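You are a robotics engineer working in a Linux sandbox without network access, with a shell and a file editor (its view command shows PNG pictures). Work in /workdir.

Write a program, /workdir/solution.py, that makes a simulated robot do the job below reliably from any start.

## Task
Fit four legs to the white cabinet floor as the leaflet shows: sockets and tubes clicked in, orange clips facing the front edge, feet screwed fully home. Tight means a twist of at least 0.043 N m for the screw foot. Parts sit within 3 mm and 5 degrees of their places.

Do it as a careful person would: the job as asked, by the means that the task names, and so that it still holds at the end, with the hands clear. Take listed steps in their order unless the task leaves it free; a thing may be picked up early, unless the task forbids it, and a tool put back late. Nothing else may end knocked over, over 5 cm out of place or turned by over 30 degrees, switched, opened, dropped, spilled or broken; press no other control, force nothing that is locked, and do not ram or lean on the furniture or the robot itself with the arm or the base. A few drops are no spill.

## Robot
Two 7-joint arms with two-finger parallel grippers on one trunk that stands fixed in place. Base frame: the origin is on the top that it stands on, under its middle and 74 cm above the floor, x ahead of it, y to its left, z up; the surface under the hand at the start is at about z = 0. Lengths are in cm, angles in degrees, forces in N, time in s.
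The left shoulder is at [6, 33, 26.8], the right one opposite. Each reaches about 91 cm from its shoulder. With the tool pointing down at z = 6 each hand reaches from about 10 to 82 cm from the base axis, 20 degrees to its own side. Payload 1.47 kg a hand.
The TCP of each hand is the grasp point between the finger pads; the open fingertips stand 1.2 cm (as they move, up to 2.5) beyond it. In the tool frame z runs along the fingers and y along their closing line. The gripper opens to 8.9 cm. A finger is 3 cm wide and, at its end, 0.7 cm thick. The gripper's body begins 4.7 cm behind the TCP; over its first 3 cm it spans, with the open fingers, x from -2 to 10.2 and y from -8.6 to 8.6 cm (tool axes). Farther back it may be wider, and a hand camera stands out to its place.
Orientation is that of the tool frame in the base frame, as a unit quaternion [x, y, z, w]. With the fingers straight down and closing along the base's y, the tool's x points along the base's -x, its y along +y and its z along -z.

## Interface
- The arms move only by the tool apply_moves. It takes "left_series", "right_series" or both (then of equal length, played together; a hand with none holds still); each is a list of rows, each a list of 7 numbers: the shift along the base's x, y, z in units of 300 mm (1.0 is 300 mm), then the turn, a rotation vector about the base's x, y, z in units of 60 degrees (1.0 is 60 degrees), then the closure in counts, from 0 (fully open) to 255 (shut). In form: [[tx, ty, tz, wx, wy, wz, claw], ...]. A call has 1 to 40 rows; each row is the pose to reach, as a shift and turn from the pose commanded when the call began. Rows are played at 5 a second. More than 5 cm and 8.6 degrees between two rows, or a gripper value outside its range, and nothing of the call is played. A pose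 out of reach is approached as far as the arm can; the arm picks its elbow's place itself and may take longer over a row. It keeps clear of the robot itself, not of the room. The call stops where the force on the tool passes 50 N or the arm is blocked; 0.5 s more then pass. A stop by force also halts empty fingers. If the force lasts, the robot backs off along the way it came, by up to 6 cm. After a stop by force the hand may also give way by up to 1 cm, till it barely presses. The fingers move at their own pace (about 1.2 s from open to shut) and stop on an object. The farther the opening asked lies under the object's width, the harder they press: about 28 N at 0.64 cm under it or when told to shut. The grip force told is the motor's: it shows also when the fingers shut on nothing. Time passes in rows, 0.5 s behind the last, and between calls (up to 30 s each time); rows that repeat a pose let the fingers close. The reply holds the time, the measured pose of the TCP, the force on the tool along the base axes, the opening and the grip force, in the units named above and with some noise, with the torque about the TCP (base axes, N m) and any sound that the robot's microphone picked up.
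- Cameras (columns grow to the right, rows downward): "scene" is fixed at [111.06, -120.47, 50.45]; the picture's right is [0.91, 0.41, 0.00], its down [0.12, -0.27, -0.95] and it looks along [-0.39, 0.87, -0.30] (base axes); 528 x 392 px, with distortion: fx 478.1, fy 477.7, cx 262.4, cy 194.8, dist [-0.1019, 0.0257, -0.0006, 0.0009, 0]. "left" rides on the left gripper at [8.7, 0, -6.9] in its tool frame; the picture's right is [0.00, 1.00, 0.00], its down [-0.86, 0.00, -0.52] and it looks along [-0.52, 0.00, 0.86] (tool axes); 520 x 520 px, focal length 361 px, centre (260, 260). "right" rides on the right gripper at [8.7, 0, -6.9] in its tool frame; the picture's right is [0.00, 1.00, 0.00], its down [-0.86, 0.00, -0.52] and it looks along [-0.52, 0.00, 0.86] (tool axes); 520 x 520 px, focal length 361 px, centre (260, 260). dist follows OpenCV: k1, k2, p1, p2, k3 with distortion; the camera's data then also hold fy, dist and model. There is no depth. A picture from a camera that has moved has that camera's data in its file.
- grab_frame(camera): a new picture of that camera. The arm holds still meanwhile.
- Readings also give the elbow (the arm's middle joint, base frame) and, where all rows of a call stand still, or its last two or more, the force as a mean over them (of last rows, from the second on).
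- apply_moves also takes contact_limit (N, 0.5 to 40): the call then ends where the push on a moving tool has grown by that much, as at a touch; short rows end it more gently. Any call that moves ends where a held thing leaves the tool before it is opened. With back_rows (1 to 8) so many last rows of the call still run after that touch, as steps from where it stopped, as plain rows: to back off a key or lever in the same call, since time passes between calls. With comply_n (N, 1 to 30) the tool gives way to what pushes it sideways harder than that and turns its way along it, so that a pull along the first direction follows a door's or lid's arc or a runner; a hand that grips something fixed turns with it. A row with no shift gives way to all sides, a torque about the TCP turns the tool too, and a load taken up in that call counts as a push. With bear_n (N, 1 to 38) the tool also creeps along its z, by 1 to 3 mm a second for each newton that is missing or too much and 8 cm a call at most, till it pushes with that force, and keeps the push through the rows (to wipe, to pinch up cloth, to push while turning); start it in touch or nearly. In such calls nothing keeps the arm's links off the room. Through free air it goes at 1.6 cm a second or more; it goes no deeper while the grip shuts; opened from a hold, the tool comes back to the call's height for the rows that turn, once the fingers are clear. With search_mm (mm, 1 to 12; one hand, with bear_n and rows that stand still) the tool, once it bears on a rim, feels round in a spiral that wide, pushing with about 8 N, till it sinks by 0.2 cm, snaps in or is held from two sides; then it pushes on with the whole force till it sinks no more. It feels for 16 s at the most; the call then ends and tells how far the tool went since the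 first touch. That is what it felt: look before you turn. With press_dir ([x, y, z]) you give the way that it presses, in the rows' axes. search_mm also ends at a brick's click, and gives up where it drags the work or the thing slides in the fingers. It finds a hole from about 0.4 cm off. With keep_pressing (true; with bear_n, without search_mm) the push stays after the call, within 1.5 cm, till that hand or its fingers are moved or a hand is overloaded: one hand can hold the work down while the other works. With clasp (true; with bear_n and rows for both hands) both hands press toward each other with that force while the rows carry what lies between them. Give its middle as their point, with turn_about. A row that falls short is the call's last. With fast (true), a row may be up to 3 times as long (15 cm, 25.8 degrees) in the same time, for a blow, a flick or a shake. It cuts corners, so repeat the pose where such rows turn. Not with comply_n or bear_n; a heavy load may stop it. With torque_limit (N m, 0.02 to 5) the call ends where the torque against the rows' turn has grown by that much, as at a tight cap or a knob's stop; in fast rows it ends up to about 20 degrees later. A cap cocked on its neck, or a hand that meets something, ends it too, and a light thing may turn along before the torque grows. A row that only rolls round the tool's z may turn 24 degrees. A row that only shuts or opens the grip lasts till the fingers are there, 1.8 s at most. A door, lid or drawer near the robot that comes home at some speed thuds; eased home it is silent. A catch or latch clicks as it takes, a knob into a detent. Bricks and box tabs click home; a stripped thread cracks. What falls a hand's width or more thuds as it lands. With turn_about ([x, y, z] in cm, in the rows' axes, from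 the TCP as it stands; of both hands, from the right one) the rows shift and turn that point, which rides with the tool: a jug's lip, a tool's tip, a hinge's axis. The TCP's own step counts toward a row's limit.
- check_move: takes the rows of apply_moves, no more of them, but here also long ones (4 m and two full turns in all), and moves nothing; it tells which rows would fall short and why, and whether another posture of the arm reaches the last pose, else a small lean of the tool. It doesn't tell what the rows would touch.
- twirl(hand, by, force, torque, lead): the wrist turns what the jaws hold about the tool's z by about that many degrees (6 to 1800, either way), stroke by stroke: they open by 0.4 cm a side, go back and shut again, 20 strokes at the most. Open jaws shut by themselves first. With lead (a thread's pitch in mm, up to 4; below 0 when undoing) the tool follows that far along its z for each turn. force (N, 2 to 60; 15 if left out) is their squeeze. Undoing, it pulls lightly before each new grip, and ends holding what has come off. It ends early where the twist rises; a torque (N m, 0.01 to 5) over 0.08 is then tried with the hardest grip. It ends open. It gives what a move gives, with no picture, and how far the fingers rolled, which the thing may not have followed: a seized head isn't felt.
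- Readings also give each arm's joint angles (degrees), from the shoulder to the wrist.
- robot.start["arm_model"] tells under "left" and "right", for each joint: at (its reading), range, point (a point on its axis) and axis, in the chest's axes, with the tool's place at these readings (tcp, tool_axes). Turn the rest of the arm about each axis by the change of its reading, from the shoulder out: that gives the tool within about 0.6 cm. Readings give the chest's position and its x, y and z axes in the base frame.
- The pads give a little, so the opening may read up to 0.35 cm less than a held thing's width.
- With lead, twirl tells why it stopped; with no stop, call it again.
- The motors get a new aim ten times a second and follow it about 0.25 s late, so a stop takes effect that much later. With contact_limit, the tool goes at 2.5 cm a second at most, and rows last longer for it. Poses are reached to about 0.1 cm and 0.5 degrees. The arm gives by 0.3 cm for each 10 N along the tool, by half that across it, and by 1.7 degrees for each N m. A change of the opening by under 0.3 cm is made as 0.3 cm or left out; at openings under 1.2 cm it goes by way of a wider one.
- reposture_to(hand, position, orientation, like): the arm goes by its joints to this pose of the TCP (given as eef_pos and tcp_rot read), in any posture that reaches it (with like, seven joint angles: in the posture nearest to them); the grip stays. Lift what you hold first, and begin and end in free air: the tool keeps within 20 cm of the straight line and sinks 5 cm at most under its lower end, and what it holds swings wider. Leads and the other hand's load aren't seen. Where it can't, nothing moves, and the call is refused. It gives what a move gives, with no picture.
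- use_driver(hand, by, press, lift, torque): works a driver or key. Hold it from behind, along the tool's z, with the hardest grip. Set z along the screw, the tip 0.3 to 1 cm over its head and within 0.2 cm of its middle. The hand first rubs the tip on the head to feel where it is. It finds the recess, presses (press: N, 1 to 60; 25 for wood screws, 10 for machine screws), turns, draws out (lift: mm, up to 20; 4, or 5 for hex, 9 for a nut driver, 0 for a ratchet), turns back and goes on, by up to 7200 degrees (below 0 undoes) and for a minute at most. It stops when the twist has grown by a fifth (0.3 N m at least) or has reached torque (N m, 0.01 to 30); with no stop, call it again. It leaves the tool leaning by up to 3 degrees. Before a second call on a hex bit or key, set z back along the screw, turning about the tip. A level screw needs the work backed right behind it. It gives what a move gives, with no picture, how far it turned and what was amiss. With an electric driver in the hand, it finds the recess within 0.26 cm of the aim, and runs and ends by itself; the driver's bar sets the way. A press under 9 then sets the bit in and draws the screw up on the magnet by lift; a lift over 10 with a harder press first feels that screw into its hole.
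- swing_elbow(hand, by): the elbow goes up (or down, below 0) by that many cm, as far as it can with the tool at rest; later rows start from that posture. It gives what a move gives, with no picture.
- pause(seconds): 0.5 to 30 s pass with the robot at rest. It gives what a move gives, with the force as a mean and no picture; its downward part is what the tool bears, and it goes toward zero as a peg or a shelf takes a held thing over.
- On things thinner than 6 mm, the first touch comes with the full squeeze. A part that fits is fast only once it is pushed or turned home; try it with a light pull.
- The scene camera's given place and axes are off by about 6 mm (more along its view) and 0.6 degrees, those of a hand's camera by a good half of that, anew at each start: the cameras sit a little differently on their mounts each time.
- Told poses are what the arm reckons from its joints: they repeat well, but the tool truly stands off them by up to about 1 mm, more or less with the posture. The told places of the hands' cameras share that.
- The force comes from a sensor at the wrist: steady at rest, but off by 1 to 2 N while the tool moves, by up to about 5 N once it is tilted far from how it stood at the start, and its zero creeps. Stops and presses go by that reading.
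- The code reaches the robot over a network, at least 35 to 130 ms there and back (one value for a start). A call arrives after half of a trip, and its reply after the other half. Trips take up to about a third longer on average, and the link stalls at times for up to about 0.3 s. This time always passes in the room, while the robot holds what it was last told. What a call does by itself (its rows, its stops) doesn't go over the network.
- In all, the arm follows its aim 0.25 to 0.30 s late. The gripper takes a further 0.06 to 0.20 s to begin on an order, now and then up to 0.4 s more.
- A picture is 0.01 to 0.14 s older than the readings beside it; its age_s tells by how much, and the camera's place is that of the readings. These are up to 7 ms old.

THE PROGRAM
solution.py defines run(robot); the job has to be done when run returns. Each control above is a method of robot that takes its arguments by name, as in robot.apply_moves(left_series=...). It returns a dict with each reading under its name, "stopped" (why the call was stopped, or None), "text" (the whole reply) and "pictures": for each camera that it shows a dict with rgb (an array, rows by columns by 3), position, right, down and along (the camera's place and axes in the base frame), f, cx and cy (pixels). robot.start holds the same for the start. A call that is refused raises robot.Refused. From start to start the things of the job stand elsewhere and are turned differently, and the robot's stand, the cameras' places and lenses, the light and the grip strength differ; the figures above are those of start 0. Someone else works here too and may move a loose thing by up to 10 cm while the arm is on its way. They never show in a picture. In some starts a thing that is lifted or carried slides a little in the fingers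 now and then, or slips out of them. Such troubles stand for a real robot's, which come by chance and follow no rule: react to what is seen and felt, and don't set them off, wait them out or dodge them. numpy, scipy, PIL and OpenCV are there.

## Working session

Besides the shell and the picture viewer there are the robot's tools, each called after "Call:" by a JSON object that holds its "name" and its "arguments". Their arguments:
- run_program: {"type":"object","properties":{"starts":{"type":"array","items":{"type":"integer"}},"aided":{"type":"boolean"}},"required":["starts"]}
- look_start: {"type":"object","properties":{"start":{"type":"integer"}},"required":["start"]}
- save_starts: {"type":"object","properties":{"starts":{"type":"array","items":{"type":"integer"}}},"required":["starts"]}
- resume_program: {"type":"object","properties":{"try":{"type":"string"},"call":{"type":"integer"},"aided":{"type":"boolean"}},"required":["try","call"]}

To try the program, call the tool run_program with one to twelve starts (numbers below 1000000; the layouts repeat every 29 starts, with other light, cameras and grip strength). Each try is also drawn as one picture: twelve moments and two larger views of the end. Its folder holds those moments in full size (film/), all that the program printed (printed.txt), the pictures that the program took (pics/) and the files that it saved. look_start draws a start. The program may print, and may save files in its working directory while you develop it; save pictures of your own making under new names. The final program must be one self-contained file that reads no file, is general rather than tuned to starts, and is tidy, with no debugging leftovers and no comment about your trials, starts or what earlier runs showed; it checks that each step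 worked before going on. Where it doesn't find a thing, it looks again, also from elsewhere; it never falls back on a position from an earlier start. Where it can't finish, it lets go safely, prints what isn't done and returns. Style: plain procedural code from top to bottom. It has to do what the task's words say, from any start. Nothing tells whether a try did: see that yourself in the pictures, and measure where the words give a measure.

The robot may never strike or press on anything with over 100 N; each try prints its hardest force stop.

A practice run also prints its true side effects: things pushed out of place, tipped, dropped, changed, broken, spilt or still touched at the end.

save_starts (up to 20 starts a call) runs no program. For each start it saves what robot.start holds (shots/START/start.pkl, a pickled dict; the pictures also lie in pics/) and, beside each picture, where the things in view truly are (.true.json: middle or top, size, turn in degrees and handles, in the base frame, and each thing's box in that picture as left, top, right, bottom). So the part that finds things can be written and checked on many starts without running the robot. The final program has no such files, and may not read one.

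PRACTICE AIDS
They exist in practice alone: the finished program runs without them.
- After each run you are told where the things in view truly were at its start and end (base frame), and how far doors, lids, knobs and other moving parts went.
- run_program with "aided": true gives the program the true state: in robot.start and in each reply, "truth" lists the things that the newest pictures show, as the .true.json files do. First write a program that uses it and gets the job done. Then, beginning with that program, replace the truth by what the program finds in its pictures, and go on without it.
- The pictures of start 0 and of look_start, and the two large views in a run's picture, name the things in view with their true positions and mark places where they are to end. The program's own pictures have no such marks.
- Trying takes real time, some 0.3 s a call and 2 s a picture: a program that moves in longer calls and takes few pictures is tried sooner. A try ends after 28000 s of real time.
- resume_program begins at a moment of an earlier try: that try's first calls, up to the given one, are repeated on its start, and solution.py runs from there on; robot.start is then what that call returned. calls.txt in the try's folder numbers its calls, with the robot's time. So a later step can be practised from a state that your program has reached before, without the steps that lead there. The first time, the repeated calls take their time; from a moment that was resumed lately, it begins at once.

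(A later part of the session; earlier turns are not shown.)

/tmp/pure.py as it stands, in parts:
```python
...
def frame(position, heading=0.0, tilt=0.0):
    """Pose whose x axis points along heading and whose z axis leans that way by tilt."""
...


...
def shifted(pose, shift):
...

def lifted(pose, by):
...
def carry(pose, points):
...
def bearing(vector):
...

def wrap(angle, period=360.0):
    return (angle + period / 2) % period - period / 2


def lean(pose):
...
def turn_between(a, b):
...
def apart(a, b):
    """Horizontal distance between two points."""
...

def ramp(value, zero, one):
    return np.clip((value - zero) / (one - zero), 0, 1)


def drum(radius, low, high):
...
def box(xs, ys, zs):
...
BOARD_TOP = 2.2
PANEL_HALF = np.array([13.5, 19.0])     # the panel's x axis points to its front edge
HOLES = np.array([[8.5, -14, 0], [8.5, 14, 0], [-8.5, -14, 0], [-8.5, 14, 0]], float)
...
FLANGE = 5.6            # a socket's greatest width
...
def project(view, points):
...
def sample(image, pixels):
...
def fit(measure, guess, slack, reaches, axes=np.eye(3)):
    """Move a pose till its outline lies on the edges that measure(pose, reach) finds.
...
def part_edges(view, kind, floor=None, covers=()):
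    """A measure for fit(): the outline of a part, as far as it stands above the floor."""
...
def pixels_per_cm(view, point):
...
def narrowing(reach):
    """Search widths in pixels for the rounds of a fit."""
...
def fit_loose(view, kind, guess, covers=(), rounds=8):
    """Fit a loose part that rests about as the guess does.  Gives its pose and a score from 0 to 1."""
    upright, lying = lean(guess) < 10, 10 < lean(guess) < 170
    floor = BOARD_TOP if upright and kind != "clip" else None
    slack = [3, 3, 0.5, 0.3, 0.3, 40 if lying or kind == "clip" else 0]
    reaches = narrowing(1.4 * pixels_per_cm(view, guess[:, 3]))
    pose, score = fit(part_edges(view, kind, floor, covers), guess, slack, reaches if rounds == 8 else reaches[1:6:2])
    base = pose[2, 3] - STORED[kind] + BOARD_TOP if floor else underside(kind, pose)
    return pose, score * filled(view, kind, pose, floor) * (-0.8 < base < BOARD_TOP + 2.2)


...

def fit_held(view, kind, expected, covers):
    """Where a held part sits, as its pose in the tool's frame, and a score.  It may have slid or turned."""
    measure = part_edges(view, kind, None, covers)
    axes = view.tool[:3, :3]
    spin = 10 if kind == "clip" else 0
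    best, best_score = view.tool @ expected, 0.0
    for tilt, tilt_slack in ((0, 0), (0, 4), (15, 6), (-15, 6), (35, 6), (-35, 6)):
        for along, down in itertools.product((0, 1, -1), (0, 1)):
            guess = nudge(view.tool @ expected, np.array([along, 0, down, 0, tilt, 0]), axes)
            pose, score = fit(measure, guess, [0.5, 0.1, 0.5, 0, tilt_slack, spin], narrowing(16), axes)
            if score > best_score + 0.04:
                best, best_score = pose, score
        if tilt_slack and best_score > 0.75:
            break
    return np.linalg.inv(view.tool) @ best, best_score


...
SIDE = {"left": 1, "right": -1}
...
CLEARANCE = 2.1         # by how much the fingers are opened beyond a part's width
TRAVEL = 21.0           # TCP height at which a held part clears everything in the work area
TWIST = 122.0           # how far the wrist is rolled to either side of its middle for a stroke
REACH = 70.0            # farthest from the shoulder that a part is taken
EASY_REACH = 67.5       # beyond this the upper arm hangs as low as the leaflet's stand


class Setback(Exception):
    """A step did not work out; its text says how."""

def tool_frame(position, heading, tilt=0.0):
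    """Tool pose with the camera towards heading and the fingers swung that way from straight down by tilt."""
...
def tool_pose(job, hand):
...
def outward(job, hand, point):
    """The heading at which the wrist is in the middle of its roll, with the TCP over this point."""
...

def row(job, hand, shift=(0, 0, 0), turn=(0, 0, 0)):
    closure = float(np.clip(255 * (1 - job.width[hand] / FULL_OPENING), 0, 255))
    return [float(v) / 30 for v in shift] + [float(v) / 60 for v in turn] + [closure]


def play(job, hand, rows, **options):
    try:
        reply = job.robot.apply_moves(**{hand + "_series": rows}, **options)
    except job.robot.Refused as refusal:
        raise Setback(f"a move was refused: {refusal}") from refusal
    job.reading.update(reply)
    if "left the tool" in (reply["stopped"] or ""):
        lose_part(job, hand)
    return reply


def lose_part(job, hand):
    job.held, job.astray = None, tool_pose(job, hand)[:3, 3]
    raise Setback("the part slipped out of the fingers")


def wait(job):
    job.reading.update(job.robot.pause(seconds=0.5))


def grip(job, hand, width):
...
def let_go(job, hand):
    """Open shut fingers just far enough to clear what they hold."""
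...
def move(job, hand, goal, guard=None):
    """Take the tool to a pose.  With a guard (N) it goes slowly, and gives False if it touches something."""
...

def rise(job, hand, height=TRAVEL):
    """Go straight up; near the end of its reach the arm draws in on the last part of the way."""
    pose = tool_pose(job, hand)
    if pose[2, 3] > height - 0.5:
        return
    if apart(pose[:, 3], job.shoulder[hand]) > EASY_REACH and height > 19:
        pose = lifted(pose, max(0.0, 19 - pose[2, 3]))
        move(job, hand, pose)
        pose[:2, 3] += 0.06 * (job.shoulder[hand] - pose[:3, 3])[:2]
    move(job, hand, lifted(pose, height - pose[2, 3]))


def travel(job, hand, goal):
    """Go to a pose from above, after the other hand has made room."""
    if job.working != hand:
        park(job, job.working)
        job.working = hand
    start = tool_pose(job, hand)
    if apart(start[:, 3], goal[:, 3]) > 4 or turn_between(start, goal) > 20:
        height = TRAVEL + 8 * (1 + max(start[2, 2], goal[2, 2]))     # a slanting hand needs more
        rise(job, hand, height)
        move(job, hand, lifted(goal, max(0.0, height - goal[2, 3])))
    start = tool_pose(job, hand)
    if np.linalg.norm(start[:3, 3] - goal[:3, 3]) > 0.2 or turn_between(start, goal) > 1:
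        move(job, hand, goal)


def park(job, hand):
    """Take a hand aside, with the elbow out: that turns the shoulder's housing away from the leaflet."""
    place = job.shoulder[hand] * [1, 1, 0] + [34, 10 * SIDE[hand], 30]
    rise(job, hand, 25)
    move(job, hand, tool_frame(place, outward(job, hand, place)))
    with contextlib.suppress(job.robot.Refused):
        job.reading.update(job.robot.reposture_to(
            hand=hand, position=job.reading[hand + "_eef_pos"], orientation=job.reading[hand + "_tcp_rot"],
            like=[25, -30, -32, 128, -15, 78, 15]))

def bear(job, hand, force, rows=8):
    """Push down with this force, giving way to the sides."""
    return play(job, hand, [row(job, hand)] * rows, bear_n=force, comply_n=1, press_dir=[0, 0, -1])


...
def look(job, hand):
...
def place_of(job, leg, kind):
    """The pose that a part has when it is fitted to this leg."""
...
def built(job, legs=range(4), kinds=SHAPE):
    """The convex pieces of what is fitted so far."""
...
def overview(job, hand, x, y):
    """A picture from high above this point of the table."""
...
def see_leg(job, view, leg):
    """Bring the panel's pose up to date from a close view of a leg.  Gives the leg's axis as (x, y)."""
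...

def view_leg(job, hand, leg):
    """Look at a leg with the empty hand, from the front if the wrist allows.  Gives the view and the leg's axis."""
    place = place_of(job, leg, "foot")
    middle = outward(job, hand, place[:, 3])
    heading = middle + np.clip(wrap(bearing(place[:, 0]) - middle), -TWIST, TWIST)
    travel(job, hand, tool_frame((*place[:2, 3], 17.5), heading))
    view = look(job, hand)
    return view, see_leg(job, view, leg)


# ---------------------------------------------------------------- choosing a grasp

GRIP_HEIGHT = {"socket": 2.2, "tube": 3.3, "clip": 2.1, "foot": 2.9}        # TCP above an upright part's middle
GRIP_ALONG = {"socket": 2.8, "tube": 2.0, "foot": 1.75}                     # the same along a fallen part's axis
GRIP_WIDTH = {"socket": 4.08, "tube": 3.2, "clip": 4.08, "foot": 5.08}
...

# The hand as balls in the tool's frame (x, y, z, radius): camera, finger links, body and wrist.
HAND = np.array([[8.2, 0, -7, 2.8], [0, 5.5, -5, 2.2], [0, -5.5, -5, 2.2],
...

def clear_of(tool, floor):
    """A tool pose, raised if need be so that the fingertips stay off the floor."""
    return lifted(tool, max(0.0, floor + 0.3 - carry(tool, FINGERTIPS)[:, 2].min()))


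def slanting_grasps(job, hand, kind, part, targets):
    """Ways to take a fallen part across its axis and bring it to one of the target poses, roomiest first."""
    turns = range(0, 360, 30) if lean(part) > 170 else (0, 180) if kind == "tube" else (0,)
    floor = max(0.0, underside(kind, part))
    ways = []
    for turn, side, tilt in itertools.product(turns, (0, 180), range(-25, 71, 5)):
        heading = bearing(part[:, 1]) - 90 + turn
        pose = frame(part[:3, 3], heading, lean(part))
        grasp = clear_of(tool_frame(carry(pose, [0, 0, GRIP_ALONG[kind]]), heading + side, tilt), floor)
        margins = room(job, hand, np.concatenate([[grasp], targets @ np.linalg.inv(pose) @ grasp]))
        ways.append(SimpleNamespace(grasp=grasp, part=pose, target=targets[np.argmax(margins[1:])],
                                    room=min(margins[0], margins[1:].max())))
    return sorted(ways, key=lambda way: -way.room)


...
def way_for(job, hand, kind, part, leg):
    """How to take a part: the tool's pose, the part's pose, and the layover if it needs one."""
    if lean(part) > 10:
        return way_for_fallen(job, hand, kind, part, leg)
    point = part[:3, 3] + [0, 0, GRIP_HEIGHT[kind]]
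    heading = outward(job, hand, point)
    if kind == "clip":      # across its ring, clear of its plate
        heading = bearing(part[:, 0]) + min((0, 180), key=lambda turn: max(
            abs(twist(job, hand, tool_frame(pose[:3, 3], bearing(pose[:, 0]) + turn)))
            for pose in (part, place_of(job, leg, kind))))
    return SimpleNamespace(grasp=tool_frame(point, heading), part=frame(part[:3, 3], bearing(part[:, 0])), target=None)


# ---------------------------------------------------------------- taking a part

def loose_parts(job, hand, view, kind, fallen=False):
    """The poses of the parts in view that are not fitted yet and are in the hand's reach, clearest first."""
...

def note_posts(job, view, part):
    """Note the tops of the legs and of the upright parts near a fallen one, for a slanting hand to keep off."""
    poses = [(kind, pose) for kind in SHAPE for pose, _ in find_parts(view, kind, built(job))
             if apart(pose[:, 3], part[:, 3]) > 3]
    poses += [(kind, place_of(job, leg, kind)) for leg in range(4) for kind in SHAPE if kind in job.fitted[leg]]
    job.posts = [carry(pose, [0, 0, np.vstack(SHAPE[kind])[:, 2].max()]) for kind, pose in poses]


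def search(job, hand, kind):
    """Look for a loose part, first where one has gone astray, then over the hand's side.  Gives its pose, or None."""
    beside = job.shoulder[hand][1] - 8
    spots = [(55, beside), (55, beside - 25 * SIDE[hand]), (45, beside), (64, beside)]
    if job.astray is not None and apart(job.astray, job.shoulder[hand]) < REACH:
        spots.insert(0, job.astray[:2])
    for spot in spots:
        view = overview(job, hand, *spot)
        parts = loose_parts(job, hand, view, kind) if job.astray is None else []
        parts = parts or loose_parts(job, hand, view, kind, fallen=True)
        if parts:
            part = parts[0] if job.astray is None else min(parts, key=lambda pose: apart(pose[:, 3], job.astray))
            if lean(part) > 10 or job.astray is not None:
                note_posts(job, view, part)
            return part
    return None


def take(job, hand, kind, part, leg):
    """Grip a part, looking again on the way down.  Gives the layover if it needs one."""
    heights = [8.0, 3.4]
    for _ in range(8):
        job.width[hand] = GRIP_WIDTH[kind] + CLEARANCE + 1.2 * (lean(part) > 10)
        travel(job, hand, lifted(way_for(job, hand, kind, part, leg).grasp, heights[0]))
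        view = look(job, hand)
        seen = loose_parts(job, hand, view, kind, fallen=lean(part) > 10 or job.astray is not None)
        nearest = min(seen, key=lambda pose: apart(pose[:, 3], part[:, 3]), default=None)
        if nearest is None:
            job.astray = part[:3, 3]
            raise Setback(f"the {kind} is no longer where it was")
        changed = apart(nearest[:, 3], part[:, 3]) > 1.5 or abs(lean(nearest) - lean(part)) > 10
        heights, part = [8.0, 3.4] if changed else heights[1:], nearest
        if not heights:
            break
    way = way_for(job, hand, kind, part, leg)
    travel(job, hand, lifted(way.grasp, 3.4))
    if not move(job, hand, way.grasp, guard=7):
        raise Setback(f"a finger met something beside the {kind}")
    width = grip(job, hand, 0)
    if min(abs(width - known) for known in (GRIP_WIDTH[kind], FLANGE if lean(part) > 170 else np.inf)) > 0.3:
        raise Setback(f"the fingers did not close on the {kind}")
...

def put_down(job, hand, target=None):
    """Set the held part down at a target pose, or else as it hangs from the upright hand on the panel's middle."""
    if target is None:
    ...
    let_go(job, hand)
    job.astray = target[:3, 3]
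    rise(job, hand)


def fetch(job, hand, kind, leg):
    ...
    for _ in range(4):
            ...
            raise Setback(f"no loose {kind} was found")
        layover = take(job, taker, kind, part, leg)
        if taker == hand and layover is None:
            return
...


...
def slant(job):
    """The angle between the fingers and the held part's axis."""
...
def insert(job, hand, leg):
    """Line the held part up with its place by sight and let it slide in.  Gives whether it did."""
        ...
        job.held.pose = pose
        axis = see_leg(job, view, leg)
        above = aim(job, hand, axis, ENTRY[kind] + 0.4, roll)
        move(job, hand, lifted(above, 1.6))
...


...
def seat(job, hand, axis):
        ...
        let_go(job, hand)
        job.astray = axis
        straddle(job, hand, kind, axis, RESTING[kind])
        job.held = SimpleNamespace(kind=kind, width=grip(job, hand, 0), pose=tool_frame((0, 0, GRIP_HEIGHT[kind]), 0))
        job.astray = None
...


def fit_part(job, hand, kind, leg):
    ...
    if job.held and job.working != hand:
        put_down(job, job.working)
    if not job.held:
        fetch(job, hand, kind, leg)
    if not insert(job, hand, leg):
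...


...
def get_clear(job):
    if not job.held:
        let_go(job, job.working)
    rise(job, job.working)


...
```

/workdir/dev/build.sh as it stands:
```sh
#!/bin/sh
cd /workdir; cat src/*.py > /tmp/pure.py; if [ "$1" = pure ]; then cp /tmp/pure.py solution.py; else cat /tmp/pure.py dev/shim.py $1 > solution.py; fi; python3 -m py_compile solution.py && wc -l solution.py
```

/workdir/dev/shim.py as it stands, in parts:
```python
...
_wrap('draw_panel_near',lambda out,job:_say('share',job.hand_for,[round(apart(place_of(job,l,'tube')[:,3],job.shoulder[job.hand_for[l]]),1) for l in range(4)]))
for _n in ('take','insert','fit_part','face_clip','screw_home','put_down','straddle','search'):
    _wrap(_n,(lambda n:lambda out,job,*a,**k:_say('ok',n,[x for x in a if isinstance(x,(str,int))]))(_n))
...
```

```bash
cd /workdir; python3 - <<'EOF'
import re
def sub(path, old, new, count=1):
    s=open(path).read()
    assert s.count(old)>=1, (path, old[:60])
    assert count!=1 or s.count(old)==1, (path, old[:60], s.count(old))
    open(path,'w').write(s.replace(old,new))
def between(path, start, end, new):
    s=open(path).read(); i=s.index(start); j=s.index(end,i)
    open(path,'w').write(s[:i]+new+s[j:])

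A,C,D,E='src/a_model.py','src/c_parts.py','src/d_motion.py','src/e_job.py'
sub(A,'''def wrap(angle''','''def heading_of(pose):
    """The heading of a pose as frame() takes it, whatever its tilt."""
    return bearing(pose[:, 1]) - 90


def wrap(angle''')
sub(A,'''def ramp(value''','''def unit(vectors):
    return vectors / (np.linalg.norm(vectors, axis=-1, keepdims=True) + 1e-9)


def ramp(value''')

sub(C,'''    slack = [3, 3, 0.5, 0.3, 0.3, 40 if lying or kind == "clip" else 0]
    reaches = narrowing(1.4 * pixels_per_cm(view, guess[:, 3]))
    pose, score = fit(part_edges(view, kind, floor, covers), guess, slack, reaches if rounds == 8 else reaches[1:6:2])
''','''    slack = [3, 3, 0.5, 0.3, 5 if lying else 0.3, 40 if lying or kind == "clip" else 0]
    reaches = narrowing(1.4 * pixels_per_cm(view, guess[:, 3]))
    pose, score = fit(part_edges(view, kind, floor, covers), guess, slack, reaches if rounds == 8 else reaches[1:6:2],
                      frame((0, 0, 0), heading_of(guess))[:3, :3])
''')
sub(C,'''def fit_held(view''','''def end_brightness(view, tube):
    """How bright the upper end of a tube shows: its bore is darker than its closed foot."""
    tube = fit_loose(view, "tube", tube)[0]
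    face = np.vstack([drum(radius, 4.25, 4.25) for radius in (0.3, 0.7, 1.1)])
    return np.percentile(sample(view.rgb.mean(axis=2), project(view, carry(tube, face))), 25)


def fit_held(view''')

sub(D,'''EASY_REACH = 67.5       # beyond this the upper arm hangs as low as the leaflet's stand
''','''EASY_REACH = 67.5       # beyond this the upper arm hangs as low as the leaflet's stand
UPPER_ARM, FOREARM = 29.8, 35.1
STRETCH = 63.5          # farthest from the shoulder that the wrist is taken
ELBOW_OUT = [25, -30, -32, 128, -15, 78, 15]        # joint angles of the left arm at rest
''')
sub(D,'''def row(job, hand''','''def wrist(job, hand, tools):
    """Where the wrist is from the shoulder, for a tool pose or an array of them."""
    arm, fingers = tools[..., :3, 3] - job.shoulder[hand], tools[..., :3, 2]
    return arm - 24.7 * fingers - 7.6 * unit(arm - fingers * np.sum(arm * fingers, axis=-1, keepdims=True))


def drawn_in(job, hand, pose):
    """A tool pose, shifted towards the shoulder till the arm reaches it."""
    while np.linalg.norm(wrist(job, hand, pose)) > STRETCH:
        pose = shifted(pose, 0.01 * (job.shoulder[hand] - pose[:3, 3]) * [1, 1, 0])
    return pose


def row(job, hand''')
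sub(D,'''        lose_part(job, hand)
    return reply

''','''        lose_part(job, hand)
    if "out of reach" in reply["text"]:     # later rows are to count from where the tool really is
        reposture(job, hand, reply[hand + "_joint angles"])
    return reply


def reposture(job, hand, like):
    """Let the arm take the posture nearest to these joint angles, with the tool where it is."""
    with contextlib.suppress(job.robot.Refused):
        job.reading.update(job.robot.reposture_to(
            hand=hand, position=job.reading[hand + "_eef_pos"], orientation=job.reading[hand + "_tcp_rot"], like=like))

''')
between(D,'def rise(job','def bear(job','''def rise(job, hand, height=TRAVEL):
    """Go straight up; near the end of its reach the arm draws in on the last part of the way."""
    pose = tool_pose(job, hand)
    if pose[2, 3] > height - 0.5:
        return
    goal = drawn_in(job, hand, lifted(pose, height - pose[2, 3]))
    if apart(goal[:, 3], pose[:, 3]) > 0 and pose[2, 3] < 18:
        move(job, hand, lifted(pose, 18 - pose[2, 3]))
    move(job, hand, goal)


def travel(job, hand, goal):
    """Go to a pose from above, after the other hand has made room."""
    if job.working != hand:
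        park(job, job.working)
        job.working = hand
    start = tool_pose(job, hand)
    if apart(start[:, 3], goal[:, 3]) > 4 or turn_between(start, goal) > 20:
        height = TRAVEL + 8 * (1 + max(start[2, 2], goal[2, 2]))     # a slanting hand needs more
        rise(job, hand, height)
        move(job, hand, drawn_in(job, hand, lifted(goal, max(0.0, height - goal[2, 3]))))
    start = tool_pose(job, hand)
    if np.linalg.norm(start[:3, 3] - goal[:3, 3]) > 0.2 or turn_between(start, goal) > 1:
        move(job, hand, goal)


def park(job, hand):
    """Take a hand aside, with the elbow out: that turns the shoulder's housing away from the leaflet."""
    place = job.shoulder[hand] * [1, 1, 0] + [34, 10 * SIDE[hand], 30]
    rise(job, hand, 25)
    move(job, hand, tool_frame(place, outward(job, hand, place)))
    reposture(job, hand, ELBOW_OUT)


''')
sub(D,"ELBOW_OUT = [25, -30, -32, 128, -15, 78, 15]        # joint angles of the left arm at rest","ELBOW_OUT = [25, -30, -32, 128, -15, 78, 15]        # joint angles of a parked arm")

between(E,'def view_leg(job','# ---------------------------------------------------------------- choosing a grasp','''def view_from(job, hand, point, heading):
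    """A picture from just above the legs over a point, with the camera as near to a heading as the wrist allows."""
    middle = outward(job, hand, point)
    heading = middle + np.clip(wrap(heading - middle), -TWIST, TWIST)
    travel(job, hand, drawn_in(job, hand, tool_frame((*point[:2], 17.5), heading)))
    return look(job, hand)


def view_leg(job, hand, leg):
    """Look at a leg from the front with the empty hand.  Gives the view and the leg's axis."""
    view = view_from(job, hand, carry(job.panel, HOLES[leg]), heading_of(job.panel))
    return view, see_leg(job, view, leg)


''')
sub(E,'GRIP_HEIGHT = {"socket": 2.2, "tube": 3.3, "clip": 2.1, "foot": 2.9}','GRIP_HEIGHT = {"socket": 2.2, "tube": 2.3, "clip": 2.1, "foot": 2.4}')
between(E,'# The hand as balls','def clear_of','''# The hand as balls in the tool's frame (x, y, z, radius): open fingers, camera, finger links, body and wrist.
HAND = np.array([[0, 4, 0, 1.0], [0, -4, 0, 1.0], [8.2, 0, -7, 2.8], [0, 5.5, -5, 2.2], [0, -5.5, -5, 2.2],
                 [0, 0, -9.5, 4.2], [0, 0, -14, 4.2], [0, 0, -19, 4.2], [0, 0, -25, 5.5]])
FINGERTIPS = box((-1.5, 1.5), (0,), (2.5,))


def clearance(job, tools):
    """For each of an array of tool poses, how far the hand stays from the work top, the leaflet and the posts."""
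    x, y, z = (tools[:, :3, :3] @ HAND[:, :3].T + tools[:, :3, 3:]).transpose(1, 0, 2)
    floor = np.where(HAND[:, 2] < 0, z - BOARD_TOP, np.inf)
    leaflet = np.maximum(0.86 * (x + 0.6 * z - 35.5), np.minimum(np.abs(y) - 27, z - 10))
    posts = [np.hypot(np.maximum(np.hypot(x - top[0], y - top[1]) - 2.6, 0), np.maximum(z - top[2], 0))
             for top in job.posts]
    return (np.min([floor, leaflet, *posts], axis=0) - HAND[:, 3]).min(axis=1)


def room(job, hand, tools):
    """For each of an array of tool poses, the least margin to what stands about and to the arm's limits.

    The arm is to be neither stretched nor folded, its wrist neither straight nor rolled to its end.
    """
    arm, fingers = wrist(job, hand, tools), tools[:, :3, 2]
    stretch, out = np.linalg.norm(arm, axis=1), unit(arm * [1, 1, 0])
    cosine = (FOREARM ** 2 + stretch ** 2 - UPPER_ARM ** 2) / (2 * FOREARM * stretch)
    pitch = np.arcsin(arm[:, 2] / stretch) - np.arccos(np.clip(cosine, -1, 1)) - np.radians(12.7)
    bend = (np.sin(pitch) * np.sum(out * fingers, axis=1) - np.cos(pitch) * fingers[:, 2]
            + 0.6 * np.abs(np.cross(out, fingers)[:, 2]))
    roll = np.abs(wrap(bearing(tools[:, :3, 1].T) + 90 - bearing(out.T)))
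    return np.min([clearance(job, tools), (STRETCH - stretch) / 2, (stretch - 28) / 2, 8 * bend - 2,
                   (160 - roll) / 10, 2 - 2 * fingers[:, 2] - roll / 200], axis=0)


''')
sub(E,'''range(0, 360, 30) if lean(part) > 170 else (0, 180) if kind == "tube" else (0,)''','''range(0, 360, 30) if lean(part) > 170 else (0,)''')
sub(E,'''        heading = bearing(part[:, 1]) - 90 + turn''','''        heading = heading_of(part) + turn''')
sub(E,'''            for pose in (part, place_of(job, leg, kind))))
''','''            for pose in (part, place_of(job, leg, kind))))
    elif job.astray is not None:
        headings = heading + np.array([0, 30, -30, 60, -60, 90, -90, 120, -120])
        margins = clearance(job, np.array([tool_frame(point, other) for other in headings]))
        heading = headings[np.argmax(np.minimum(margins, 1.5))]
''')
between(E,'def search(job','def put_down','''def search(job, hand, kind):
    """Look for a loose part, first where one has gone astray, then over the hand's side.  Gives its pose, or None."""
    beside = job.shoulder[hand][1] - 8
    spots = [(55, beside), (55, beside - 25 * SIDE[hand]), (45, beside), (64, beside)]
    if job.astray is not None and apart(job.astray, job.shoulder[hand]) < REACH:
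        spots.insert(0, job.astray[:2])
    for spot in spots:
        view = overview(job, hand, *spot)
        parts = loose_parts(job, hand, view, kind) if job.astray is None else []
        parts = parts or loose_parts(job, hand, view, kind, fallen=True)
        if parts:
            part = parts[0] if job.astray is None else nearest(parts, job.astray)
            on_panel = np.all(np.abs(carry(np.linalg.inv(job.panel), part[:3, 3])[:2]) < PANEL_HALF + 2)
            if on_panel or lean(part) > 10 or job.astray is not None:
                job.astray = part[:3, 3]
                note_posts(job, view, part)
            return part
    return None


def close_in(job, hand, kind, part, leg):
    """Come down over an upright part in steps, looking again at each.  Gives its pose."""
    heights = [8.0, 3.4]
    for _ in range(8):
        travel(job, hand, lifted(way_for(job, hand, kind, part, leg).grasp, heights[0]))
        seen = loose_parts(job, hand, look(job, hand), kind)
        if not seen:
            job.astray = part[:3, 3]
            raise Setback(f"the {kind} is no longer where it was")
        before, part = part, nearest(seen, part[:, 3])
        heights = [8.0, 3.4] if apart(before[:, 3], part[:, 3]) > 1.5 else heights[1:]
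        if not heights:
            break
    return part


def examine(job, hand, kind, part):
    """Look closely at a stray part, and at both ends of a lying tube.  Gives its pose."""
    view = view_from(job, hand, part[:3, 3], outward(job, hand, part[:, 3]))
    seen = [pose for pose in loose_parts(job, hand, view, kind, fallen=True) if apart(pose[:, 3], part[:, 3]) < 3]
    part, score = fit_loose(view, kind, seen[0] if seen else part, built(job))
    if score < 0.3:
        raise Setback(f"the {kind} is no longer where it was")
    if kind == "tube" and lean(part) > 10:
        return min((part, part @ np.diag([1.0, -1, -1, 1])), key=lambda tube: end_brightness(
            view_from(job, hand, carry(tube, [0, 0, 8]), heading_of(tube)), tube))
    return part


def take(job, hand, kind, part, leg):
    """Grip a part and lift it.  Gives the layover if it needs one."""
    job.width[hand] = GRIP_WIDTH[kind] + CLEARANCE
    part = close_in(job, hand, kind, part, leg) if job.astray is None else examine(job, hand, kind, part)
    way = way_for(job, hand, kind, part, leg)
    job.astray = part[:3, 3]
    job.width[hand] += 1.2 * (lean(part) > 170)
    travel(job, hand, lifted(way.grasp, np.clip(tool_pose(job, hand)[2, 3] - way.grasp[2, 3], 3.4, 10)))
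    if not move(job, hand, way.grasp, guard=7):
        if tool_pose(job, hand)[2, 3] > way.grasp[2, 3] + 1.2:
            raise Setback(f"a finger met something beside the {kind}")
        move(job, hand, lifted(tool_pose(job, hand), 0.5))
    width = grip(job, hand, 0)
    if min(abs(width - known) for known in (GRIP_WIDTH[kind], FLANGE if lean(part) > 170 else np.inf)) > 0.3:
        raise Setback(f"the fingers did not close on the {kind}")
    job.held = SimpleNamespace(kind=kind, width=width, pose=np.linalg.inv(tool_pose(job, hand)) @ way.part)
    job.astray = None
    rise(job, hand)
    return way.target


''')
sub(E,'''def note_posts(job''','''def nearest(poses, point):
    return min(poses, key=lambda pose: apart(pose[:, 3], point))


def note_posts(job''')
sub(E,'''    job.astray = target[:3, 3]
    rise(job, hand)
''','''    job.astray = target[:3, 3]
    park(job, hand)
''')
sub(E,'''        layover = take(job, taker, kind, part, leg)
''','''        if taker == hand and lean(part) > 10:       # a slanting hand may not see the leg later
            view_leg(job, hand, leg)
        layover = take(job, taker, kind, part, leg)
''')
sub(E,'''        axis = see_leg(job, view, leg)
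        above''','''        axis = see_leg(job, view, leg) if slant(job) < 35 else place_of(job, leg, kind)[:2, 3]
        above''')
sub(E,'''        job.astray = axis
        straddle''','''        job.astray = axis
        park(job, hand)
        straddle''')
sub(E,'''        let_go(job, job.working)
    rise(job, job.working)
''','''        let_go(job, job.working)
    park(job, job.working)
''')
sub(E,'''        put_down(job, job.working)
    park(job, job.working)
''','''        put_down(job, job.working)
''')
EOF
sed -i "s/^for _n in ('take',/_wrap('end_brightness',lambda b,view,t:_say('  end %.3f'%b,round(heading_of(t)),round(lean(t))))\n_wrap('examine',lambda p,job,hand,kind,*a:_say('  examined',p[:3,3],round(heading_of(p)),round(lean(p)),'err',p[:3,3]-_true(kind,p[:3,3])[0],_true(kind,p[:3,3])[1].get('tilt')))\nfor _n in ('take',/" dev/shim.py
(echo "SEED=0; DROPS={'socket':(1,4),'tube':(1,4),'foot':(1,3),'clip':(1,)}"; cat dev/drop.py) > /tmp/x.py; dev/build.sh /tmp/x.py; python3 -m pyflakes /tmp/pure.py 2>/dev/null
```

```text
1424 solution.py
```

```bash
cd /workdir; python3 - <<'EOF'
p='src/e_job.py'; s=open(p).read()
s=s.replace('''    if score < 0.3:
        raise Setback(f"the {kind} is no longer''','''    if score < 0.3:
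        job.astray = None
        raise Setback(f"the {kind} is no longer''')
open(p,'w').write(s)
EOF
dev/build.sh /tmp/x.py
```

```text
1425 solution.py
```

Call:
{"name": "run_program", "arguments": {"starts": [16,18,24,33,41,56], "aided": true}}

```text
start 16: the program ran to its end; ended at 658 s after 382 calls; force stops 0; side effects: none; picture: runs/027_start16/film.png
truly, at the start (base frame, cm): cabinet floor panel middle [56.0, -13.3, 0.9], turned 96.0 degrees; toe kick clip middle [65.3, -53.4, 2.9], turned 159.0 degrees; toe kick clip middle [68.5, 19.7, 2.9], turned 6.0 degrees; leg socket middle [56.2, -55.4, 3.2], turned 69.0 degrees; leg tube middle [49.2, -52.8, 4.7], turned 69.0 degrees; screw foot middle [42.0, -50.1, 2.9], turned 69.0 degrees; leg socket middle [61.1, 15.3, 3.2], turned 96.0 degrees; leg tube middle [53.7, 14.5, 4.7], turned 96.0 degrees; screw foot middle [46.0, 13.8, 2.9], turned 96.0 degrees; leg socket middle [59.3, -47.2, 3.2], turned 69.0 degrees; leg tube middle [52.3, -44.5, 4.7], turned 69.0 degrees; screw foot middle [45.1, -41.8, 2.9], turned 69.0 degrees; leg socket middle [60.3, 24.0, 3.2], turned 96.0 degrees; leg tube middle [52.8, 23.3, 4.7], turned 96.0 degrees; screw foot middle [45.0, 27.8, 2.5], turned -107.0 degrees; teal crew t-shirt middle [22.8, -56.3, 4.4], its own corners (two of the hem, then the upper outer ends) [[32.2, -55.5, 0.3], [21.8, -58.2, 0.2], [30.9, -43.4, 1.2], [29.7, -62.2, 0.1]], the middle of its top edge [11.8, -53.1, 0.4], 12% lying open
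truly, at the end (base frame, cm): cabinet floor panel middle [55.4, -13.2, 0.9], turned 96.0 degrees; toe kick clip middle [65.3, -53.4, 2.9], turned 159.0 degrees; toe kick clip middle [68.5, 19.7, 2.9], turned 6.0 degrees; leg socket middle [65.3, -26.2, 2.8], turned 23.0 degrees; leg tube middle [49.2, -52.8, 4.7], turned 69.0 degrees; screw foot middle [42.0, -50.1, 2.9], turned 69.0 degrees; leg socket middle [62.4, 1.7, 2.8], turned -34.0 degrees; leg tube middle [52.1, 8.2, 1.6], turned 99.0 degrees; screw foot middle [46.0, 13.8, 2.9], turned 96.0 degrees; leg socket middle [48.4, -28.0, 2.8], turned 91.0 degrees; leg tube middle [52.3, -44.5, 4.7], turned 69.0 degrees; screw foot middle [45.1, -41.8, 2.9], turned 69.0 degrees; leg socket middle [45.5, -0.1, 2.8], turned 65.0 degrees; leg tube middle [62.4, 1.7, 6.6], turned 76.0 degrees; screw foot middle [45.0, 27.8, 2.5], turned -107.0 degrees; left leg board middle [54.0, -49.9, 1.1], turned 69.0 degrees
Setback: the part slipped out of the fingers.
Setback: the part slipped out of the fingers.
Setback: the part slipped out of the fingers.
Setback: a finger met something beside the tube.
Setback: the fingers did not close on the tube.
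Setback: the fingers did not close on the tube.
Setback: the tube is no longer where it was.
Setback: a finger met something beside the tube.
Setback: the tube is no longer where it was.
Stopped: a step failed six times over.
Leg 1 (front): not done: tube clicked in, clip fitted, foot set in, foot screwed home, clip seen to face the front.
Leg 2 (front): not done: clip fitted, foot set in, foot screwed home, clip seen to face the front.
Leg 3 (back): not done: tube clicked in, foot set in, foot screwed home.
Leg 4 (back): not done: tube clicked in, foot set in, foot screwed home.

start 18: the program ran to its end; ended at 950 s after 598 calls; force stops 1, the hardest at 61 N; side effects: none; picture: runs/027_start18/film.png
truly, at the start (base frame, cm): cabinet floor panel middle [52.8, -6.8, 0.9], turned 89.0 degrees; toe kick clip middle [69.2, -40.1, 2.9], turned -176.0 degrees; toe kick clip middle [69.1, 27.8, 2.9], turned 11.0 degrees; leg socket middle [61.8, -45.8, 3.2], turned 94.0 degrees; leg tube middle [54.3, -46.4, 4.7], turned 94.0 degrees; screw foot middle [46.7, -47.0, 2.9], turned 94.0 degrees; leg socket middle [62.1, 22.7, 3.2], turned 101.0 degrees; leg tube middle [54.7, 21.3, 4.7], turned 101.0 degrees; screw foot middle [47.2, 19.9, 2.9], turned 101.0 degrees; leg socket middle [61.1, -37.0, 3.2], turned 94.0 degrees; leg tube middle [53.7, -37.6, 4.7], turned 94.0 degrees; screw foot middle [39.1, -32.3, 2.5], turned 122.0 degrees; leg socket middle [60.4, 31.4, 3.2], turned 101.0 degrees; leg tube middle [53.1, 30.0, 4.7], turned 101.0 degrees; screw foot middle [45.5, 28.5, 2.9], turned 101.0 degrees; leg leaflet middle [20.1, -3.0, 13.3], turned 97.0 degrees
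truly, at the end (base frame, cm): cabinet floor panel middle [51.8, -6.5, 0.9], turned 89.0 degrees; toe kick clip middle [64.9, -22.9, 2.5], turned -37.0 degrees; toe kick clip middle [69.0, 27.8, 2.9], turned 11.0 degrees; leg socket middle [43.2, -20.5, 2.8], turned -113.0 degrees; leg tube middle [60.2, -20.6, 6.6], turned 122.0 degrees; screw foot middle [46.6, -47.0, 2.9], turned 95.0 degrees; leg socket middle [60.5, 7.4, 2.8], turned -177.0 degrees; leg tube middle [43.5, 7.5, 6.6], turned 9.0 degrees; screw foot middle [47.1, 19.8, 2.9], turned 101.0 degrees; leg socket middle [60.2, -20.6, 2.8], turned 114.0 degrees; leg tube middle [43.2, -20.5, 6.6], turned 119.0 degrees; screw foot middle [39.1, -32.3, 2.5], turned 122.0 degrees; leg socket middle [43.5, 7.5, 2.8], turned 69.0 degrees; leg tube middle [60.5, 7.4, 6.6], turned 3.0 degrees; screw foot middle [45.5, 28.5, 2.9], turned 101.0 degrees; teal crew t-shirt middle [22.8, -51.3, 4.4], its own corners (two of the hem, then the upper outer ends) [[32.2, -50.5, 0.3], [21.8, -53.2, 0.2], [30.9, -38.4, 1.2], [29.7, -57.2, 0.1]], the middle of its top edge [11.8, -48.1, 0.4], 12% lying open
Setback: the part slipped out of the fingers.
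Setback: the part slipped out of the fingers.
Setback: the part slipped out of the fingers.
Setback: the left arm was stopped: stopped in row 2 (left hand): the force on the tool passed its limit at 61 N (the readings are from after the stop); the commanded pose is now the measured one.
Setback: the tube would not go in.
Setback: the part slipped out of the fingers.
Setback: the part slipped out of the fingers.
Setback: a finger met something beside the clip.
Setback: a finger met something beside the clip.
Setback: a finger met something beside the clip.
Setback: a finger met something beside the clip.
Setback: a finger met something beside the clip.
Stopped: a step failed six times over.
Leg 1 (front): not done: clip fitted, foot set in, foot screwed home, clip seen to face the front.
Leg 2 (front): not done: clip fitted, foot set in, foot screwed home, clip seen to face the front.
Leg 3 (back): not done: foot set in, foot screwed home.
Leg 4 (back): not done: foot set in, foot screwed home.

start 24: the program ran to its end; ended at 174 s after 112 calls; force stops 0; side effects: none; picture: runs/027_start24/film.png
truly, at the start (base frame, cm): cabinet floor panel middle [53.5, -8.9, 0.9], turned 84.0 degrees; toe kick clip middle [66.2, -41.0, 2.9], turned 178.0 degrees; toe kick clip middle [65.5, 22.1, 2.9], turned 1.0 degrees; leg socket middle [58.2, -45.8, 3.2], turned 88.0 degrees; leg tube middle [50.7, -45.5, 4.7], turned 88.0 degrees; screw foot middle [41.1, -50.7, 2.5], turned -163.0 degrees; leg socket middle [57.8, 18.3, 3.2], turned 91.0 degrees; leg tube middle [50.3, 18.2, 4.7], turned 91.0 degrees; screw foot middle [42.6, 18.1, 2.9], turned 91.0 degrees; leg socket middle [58.5, -37.0, 3.2], turned 88.0 degrees; leg tube middle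 [51.0, -36.7, 4.7], turned 88.0 degrees; screw foot middle [43.3, -36.5, 2.9], turned 88.0 degrees; leg socket middle [57.6, 27.1, 3.2], turned 91.0 degrees; leg tube middle [50.1, 27.0, 4.7], turned 91.0 degrees; screw foot middle [39.1, 33.1, 2.5], turned -170.0 degrees; leg leaflet middle [21.1, -5.1, 13.3], turned 95.0 degrees
truly, at the end (base frame, cm): cabinet floor panel middle [53.5, -8.9, 0.9], turned 84.0 degrees; toe kick clip middle [66.2, -41.0, 2.9], turned 178.0 degrees; toe kick clip middle [65.5, 22.1, 2.9], turned 1.0 degrees; leg socket middle [58.5, -37.4, 6.4], turned 101.0 degrees; leg tube middle [50.7, -45.5, 4.7], turned 88.0 degrees; screw foot middle [41.1, -50.7, 2.5], turned -163.0 degrees; leg socket middle [57.8, 18.3, 3.2], turned 91.0 degrees; leg tube middle [50.3, 18.2, 4.7], turned 91.0 degrees; screw foot middle [42.6, 18.1, 2.9], turned 91.0 degrees; leg socket middle [58.5, -37.0, 3.2], turned 88.0 degrees; leg tube middle [51.0, -36.7, 4.7], turned 88.0 degrees; screw foot middle [43.3, -36.5, 2.9], turned 88.0 degrees; leg socket middle [57.6, 27.1, 3.2], turned 91.0 degrees; leg tube middle [50.1, 27.0, 4.7], turned 91.0 degrees; screw foot middle [39.1, 33.1, 2.5], turned -170.0 degrees; teal crew t-shirt middle [22.8, -51.3, 4.4], its own corners (two of the hem, then the upper outer ends) [[32.2, -50.5, 0.3], [21.8, -53.2, 0.2], [30.9, -38.4, 1.2], [29.7, -57.2, 0.1]], the middle of its top edge [11.8, -48.1, 0.4], 12% lying open
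Setback: the part slipped out of the fingers.
Setback: the fallen socket lies where it cannot be taken.
Setback: the fallen socket lies where it cannot be taken.
Setback: the fallen socket lies where it cannot be taken.
Setback: the fallen socket lies where it cannot be taken.
Setback: the fallen socket lies where it cannot be taken.
Stopped: a step failed six times over.
Leg 1 (front): not done: socket clicked in, tube clicked in, clip fitted, foot set in, foot screwed home, clip seen to face the front.
Leg 2 (front): not done: socket clicked in, tube clicked in, clip fitted, foot set in, foot screwed home, clip seen to face the front.
Leg 3 (back): not done: socket clicked in, tube clicked in, foot set in, foot screwed home.
Leg 4 (back): not done: socket clicked in, tube clicked in, foot set in, foot screwed home.

start 33: the program ran to its end; ended at 442 s after 252 calls; force stops 0; side effects: none; picture: runs/027_start33/film.png
truly, at the start (base frame, cm): cabinet floor panel middle [53.2, -7.0, 0.9], turned 98.0 degrees; toe kick clip middle [67.3, -44.2, 2.9], turned 174.0 degrees; toe kick clip middle [67.8, 26.9, 2.9], turned 2.0 degrees; leg socket middle [59.1, -48.5, 3.2], turned 84.0 degrees; leg tube middle [51.6, -47.7, 4.7], turned 84.0 degrees; screw foot middle [43.9, -46.9, 2.9], turned 84.0 degrees; leg socket middle [60.2, 22.9, 3.2], turned 92.0 degrees; leg tube middle [52.7, 22.7, 4.7], turned 92.0 degrees; screw foot middle [45.0, 22.4, 2.9], turned 92.0 degrees; leg socket middle [60.0, -39.7, 3.2], turned 84.0 degrees; leg tube middle [52.5, -39.0, 4.7], turned 84.0 degrees; screw foot middle [39.7, -37.8, 2.5], turned -100.0 degrees; leg socket middle [59.8, 31.7, 3.2], turned 92.0 degrees; leg tube middle [52.4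, 31.5, 4.7], turned 92.0 degrees; screw foot middle [39.6, 31.8, 2.5], turned 48.0 degrees; leg leaflet middle [23.3, -6.1, 13.3], turned 91.0 degrees
truly, at the end (base frame, cm): cabinet floor panel middle [52.8, -7.0, 0.9], turned 98.0 degrees; toe kick clip middle [67.3, -44.2, 2.9], turned 174.0 degrees; toe kick clip middle [67.8, 26.9, 2.9], turned 2.0 degrees; leg socket middle [46.3, -22.1, 2.8], turned -168.0 degrees; leg tube middle [51.6, -47.7, 4.7], turned 84.0 degrees; screw foot middle [43.9, -46.9, 2.9], turned 84.0 degrees; leg socket middle [59.3, 8.0, 2.8], turned 78.0 degrees; leg tube middle [52.7, 22.7, 4.7], turned 92.0 degrees; screw foot middle [45.0, 22.4, 2.9], turned 92.0 degrees; leg socket middle [63.1, -19.8, 2.8], turned 111.0 degrees; leg tube middle [52.5, -39.0, 4.7], turned 84.0 degrees; screw foot middle [39.7, -37.8, 2.5], turned -100.0 degrees; leg socket middle [52.3, 15.9, 2.6], turned 15.0 degrees; leg tube middle [52.4, 31.5, 4.7], turned 92.0 degrees; screw foot middle [39.6, 31.8, 2.5], turned 48.0 degrees; teal crew t-shirt middle [22.8, -51.3, 4.4], its own corners (two of the hem, then the upper outer ends) [[32.2, -50.5, 0.3], [21.8, -53.2, 0.2], [30.9, -38.4, 1.2], [29.7, -57.2, 0.1]], the middle of its top edge [11.8, -48.1, 0.4], 12% lying open
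Setback: the part slipped out of the fingers.
Setback: the socket is no longer where it was.
Setback: the part slipped out of the fingers.
Setback: the fallen socket lies where it cannot be taken.
Setback: the fallen socket lies where it cannot be taken.
Setback: a finger met something beside the socket.
Setback: the fallen socket lies where it cannot be taken.
Setback: the fallen socket lies where it cannot be taken.
Setback: the fallen socket lies where it cannot be taken.
Stopped: a step failed six times over.
Leg 1 (front): not done: tube clicked in, clip fitted, foot set in, foot screwed home, clip seen to face the front.
Leg 2 (front): not done: tube clicked in, clip fitted, foot set in, foot screwed home, clip seen to face the front.
Leg 3 (back): not done: tube clicked in, foot set in, foot screwed home.
Leg 4 (back): not done: socket clicked in, tube clicked in, foot set in, foot screwed home.

start 41: the program ran to its end; ended at 287 s after 183 calls; force stops 0; side effects: none; picture: runs/027_start41/film.png
truly, at the start (base frame, cm): cabinet floor panel middle [51.4, -13.0, 0.9], turned 92.0 degrees; toe kick clip middle [69.2, -45.7, 2.9], turned -171.0 degrees; toe kick clip middle [71.0, 20.3, 2.9], turned 1.0 degrees; leg socket middle [62.3, -52.0, 3.2], turned 99.0 degrees; leg tube middle [54.9, -53.2, 4.7], turned 99.0 degrees; screw foot middle [42.0, -53.3, 2.5], turned 19.0 degrees; leg socket middle [63.3, 16.5, 3.2], turned 91.0 degrees; leg tube middle [55.8, 16.4, 4.7], turned 91.0 degrees; screw foot middle [43.3, 13.3, 2.5], turned 146.0 degrees; leg socket middle [60.9, -43.3, 3.2], turned 99.0 degrees; leg tube middle [53.5, -44.5, 4.7], turned 99.0 degrees; screw foot middle [45.9, -45.8, 2.9], turned 99.0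 degrees; leg socket middle [63.2, 25.3, 3.2], turned 91.0 degrees; leg tube middle [55.7, 25.2, 4.7], turned 91.0 degrees; screw foot middle [48.0, 25.1, 2.9], turned 91.0 degrees; leg leaflet middle [22.2, -3.8, 13.3], turned 89.0 degrees
truly, at the end (base frame, cm): cabinet floor panel middle [51.1, -13.0, 0.9], turned 91.0 degrees; toe kick clip middle [69.2, -45.7, 2.9], turned -171.0 degrees; toe kick clip middle [71.0, 20.4, 2.9], turned 1.0 degrees; leg socket middle [59.8, -26.9, 2.8], turned 9.0 degrees; leg tube middle [54.9, -53.2, 4.7], turned 99.0 degrees; screw foot middle [42.0, -53.3, 2.5], turned 19.0 degrees; leg socket middle [58.8, 1.2, 3.8], turned 28.0 degrees; leg tube middle [55.8, 16.4, 4.7], turned 91.0 degrees; screw foot middle [43.3, 13.3, 2.5], turned 146.0 degrees; leg socket middle [42.8, -27.2, 2.8], turned 118.0 degrees; leg tube middle [53.5, -44.5, 4.7], turned 99.0 degrees; screw foot middle [45.9, -45.8, 2.9], turned 99.0 degrees; leg socket middle [63.2, 25.3, 3.2], turned 91.0 degrees; leg tube middle [55.7, 25.2, 4.7], turned 91.0 degrees; screw foot middle [48.0, 25.1, 2.9], turned 91.0 degrees; right leg board middle [59.2, 20.9, 1.1], turned 91.0 degrees
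Setback: the part slipped out of the fingers.
Setback: the part slipped out of the fingers.
Setback: the left arm fell short of its aim.
Setback: the left arm fell short of its aim.
Setback: the left arm fell short of its aim.
Setback: the left arm fell short of its aim.
Setback: the left arm fell short of its aim.
Stopped: a step failed six times over.
Stopped: the left arm fell short of its aim.
Leg 1 (front): not done: tube clicked in, clip fitted, foot set in, foot screwed home, clip seen to face the front.
Leg 2 (front): not done: socket clicked in, tube clicked in, clip fitted, foot set in, foot screwed home, clip seen to face the front.
Leg 3 (back): not done: tube clicked in, foot set in, foot screwed home.
Leg 4 (back): not done: socket clicked in, tube clicked in, foot set in, foot screwed home.

start 56: the program ran to its end; ended at 314 s after 189 calls; force stops 0; side effects: none; picture: runs/027_start56/film.png
truly, at the start (base frame, cm): cabinet floor panel middle [51.0, -7.6, 0.9], turned 89.0 degrees; toe kick clip middle [64.6, -41.4, 2.9], turned -172.0 degrees; toe kick clip middle [69.4, 25.6, 2.9], turned -8.0 degrees; leg socket middle [57.6, -47.5, 3.2], turned 98.0 degrees; leg tube middle [50.2, -48.5, 4.7], turned 98.0 degrees; screw foot middle [42.5, -49.6, 2.9], turned 98.0 degrees; leg socket middle [61.1, 23.1, 3.2], turned 82.0 degrees; leg tube middle [53.7, 24.1, 4.7], turned 82.0 degrees; screw foot middle [40.6, 24.1, 2.5], turned -75.0 degrees; leg socket middle [56.4, -38.8, 3.2], turned 98.0 degrees; leg tube middle [49.0, -39.8, 4.7], turned 98.0 degrees; screw foot middle [41.3, -40.9, 2.9], turned 98.0 degrees; leg socket middle [62.4, 31.8, 3.2], turned 82.0 degrees; leg tube middle [54.9, 32.9, 4.7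], turned 82.0 degrees; screw foot middle [47.3, 33.9, 2.9], turned 82.0 degrees; leg leaflet middle [23.8, -2.5, 13.3], turned 88.0 degrees
truly, at the end (base frame, cm): cabinet floor panel middle [50.8, -7.7, 0.9], turned 88.0 degrees; toe kick clip middle [64.6, -41.4, 2.9], turned -172.0 degrees; toe kick clip middle [69.4, 25.6, 2.9], turned -8.0 degrees; leg socket middle [58.9, -21.9, 2.8], turned 137.0 degrees; leg tube middle [50.2, -48.5, 4.7], turned 98.0 degrees; screw foot middle [42.5, -49.6, 2.9], turned 98.0 degrees; leg socket middle [60.6, 6.3, 4.0], turned 66.0 degrees; leg tube middle [53.7, 24.1, 4.7], turned 82.0 degrees; screw foot middle [40.6, 24.1, 2.5], turned -75.0 degrees; leg socket middle [41.9, -21.4, 2.8], turned 122.0 degrees; leg tube middle [49.0, -39.8, 4.7], turned 98.0 degrees; screw foot middle [41.3, -40.9, 2.9], turned 98.0 degrees; leg socket middle [62.4, 31.8, 3.2], turned 82.0 degrees; leg tube middle [54.9, 32.9, 4.7], turned 82.0 degrees; screw foot middle [47.3, 33.9, 2.9], turned 82.0 degrees; left leg board middle [53.0, -43.7, 1.1], turned 98.0 degrees
Setback: the part slipped out of the fingers.
Setback: the part slipped out of the fingers.
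Setback: the leg's place is not where it was.
Setback: the leg's place is not where it was.
Setback: the leg's place is not where it was.
Setback: the leg's place is not where it was.
Setback: the leg's place is not where it was.
Stopped: a step failed six times over.
Leg 1 (front): not done: tube clicked in, clip fitted, foot set in, foot screwed home, clip seen to face the front.
Leg 2 (front): not done: socket clicked in, tube clicked in, clip fitted, foot set in, foot screwed home, clip seen to face the front.
Leg 3 (back): not done: tube clicked in, foot set in, foot screwed home.
Leg 4 (back): not done: socket clicked in, tube clicked in, foot set in, foot screwed home.
```

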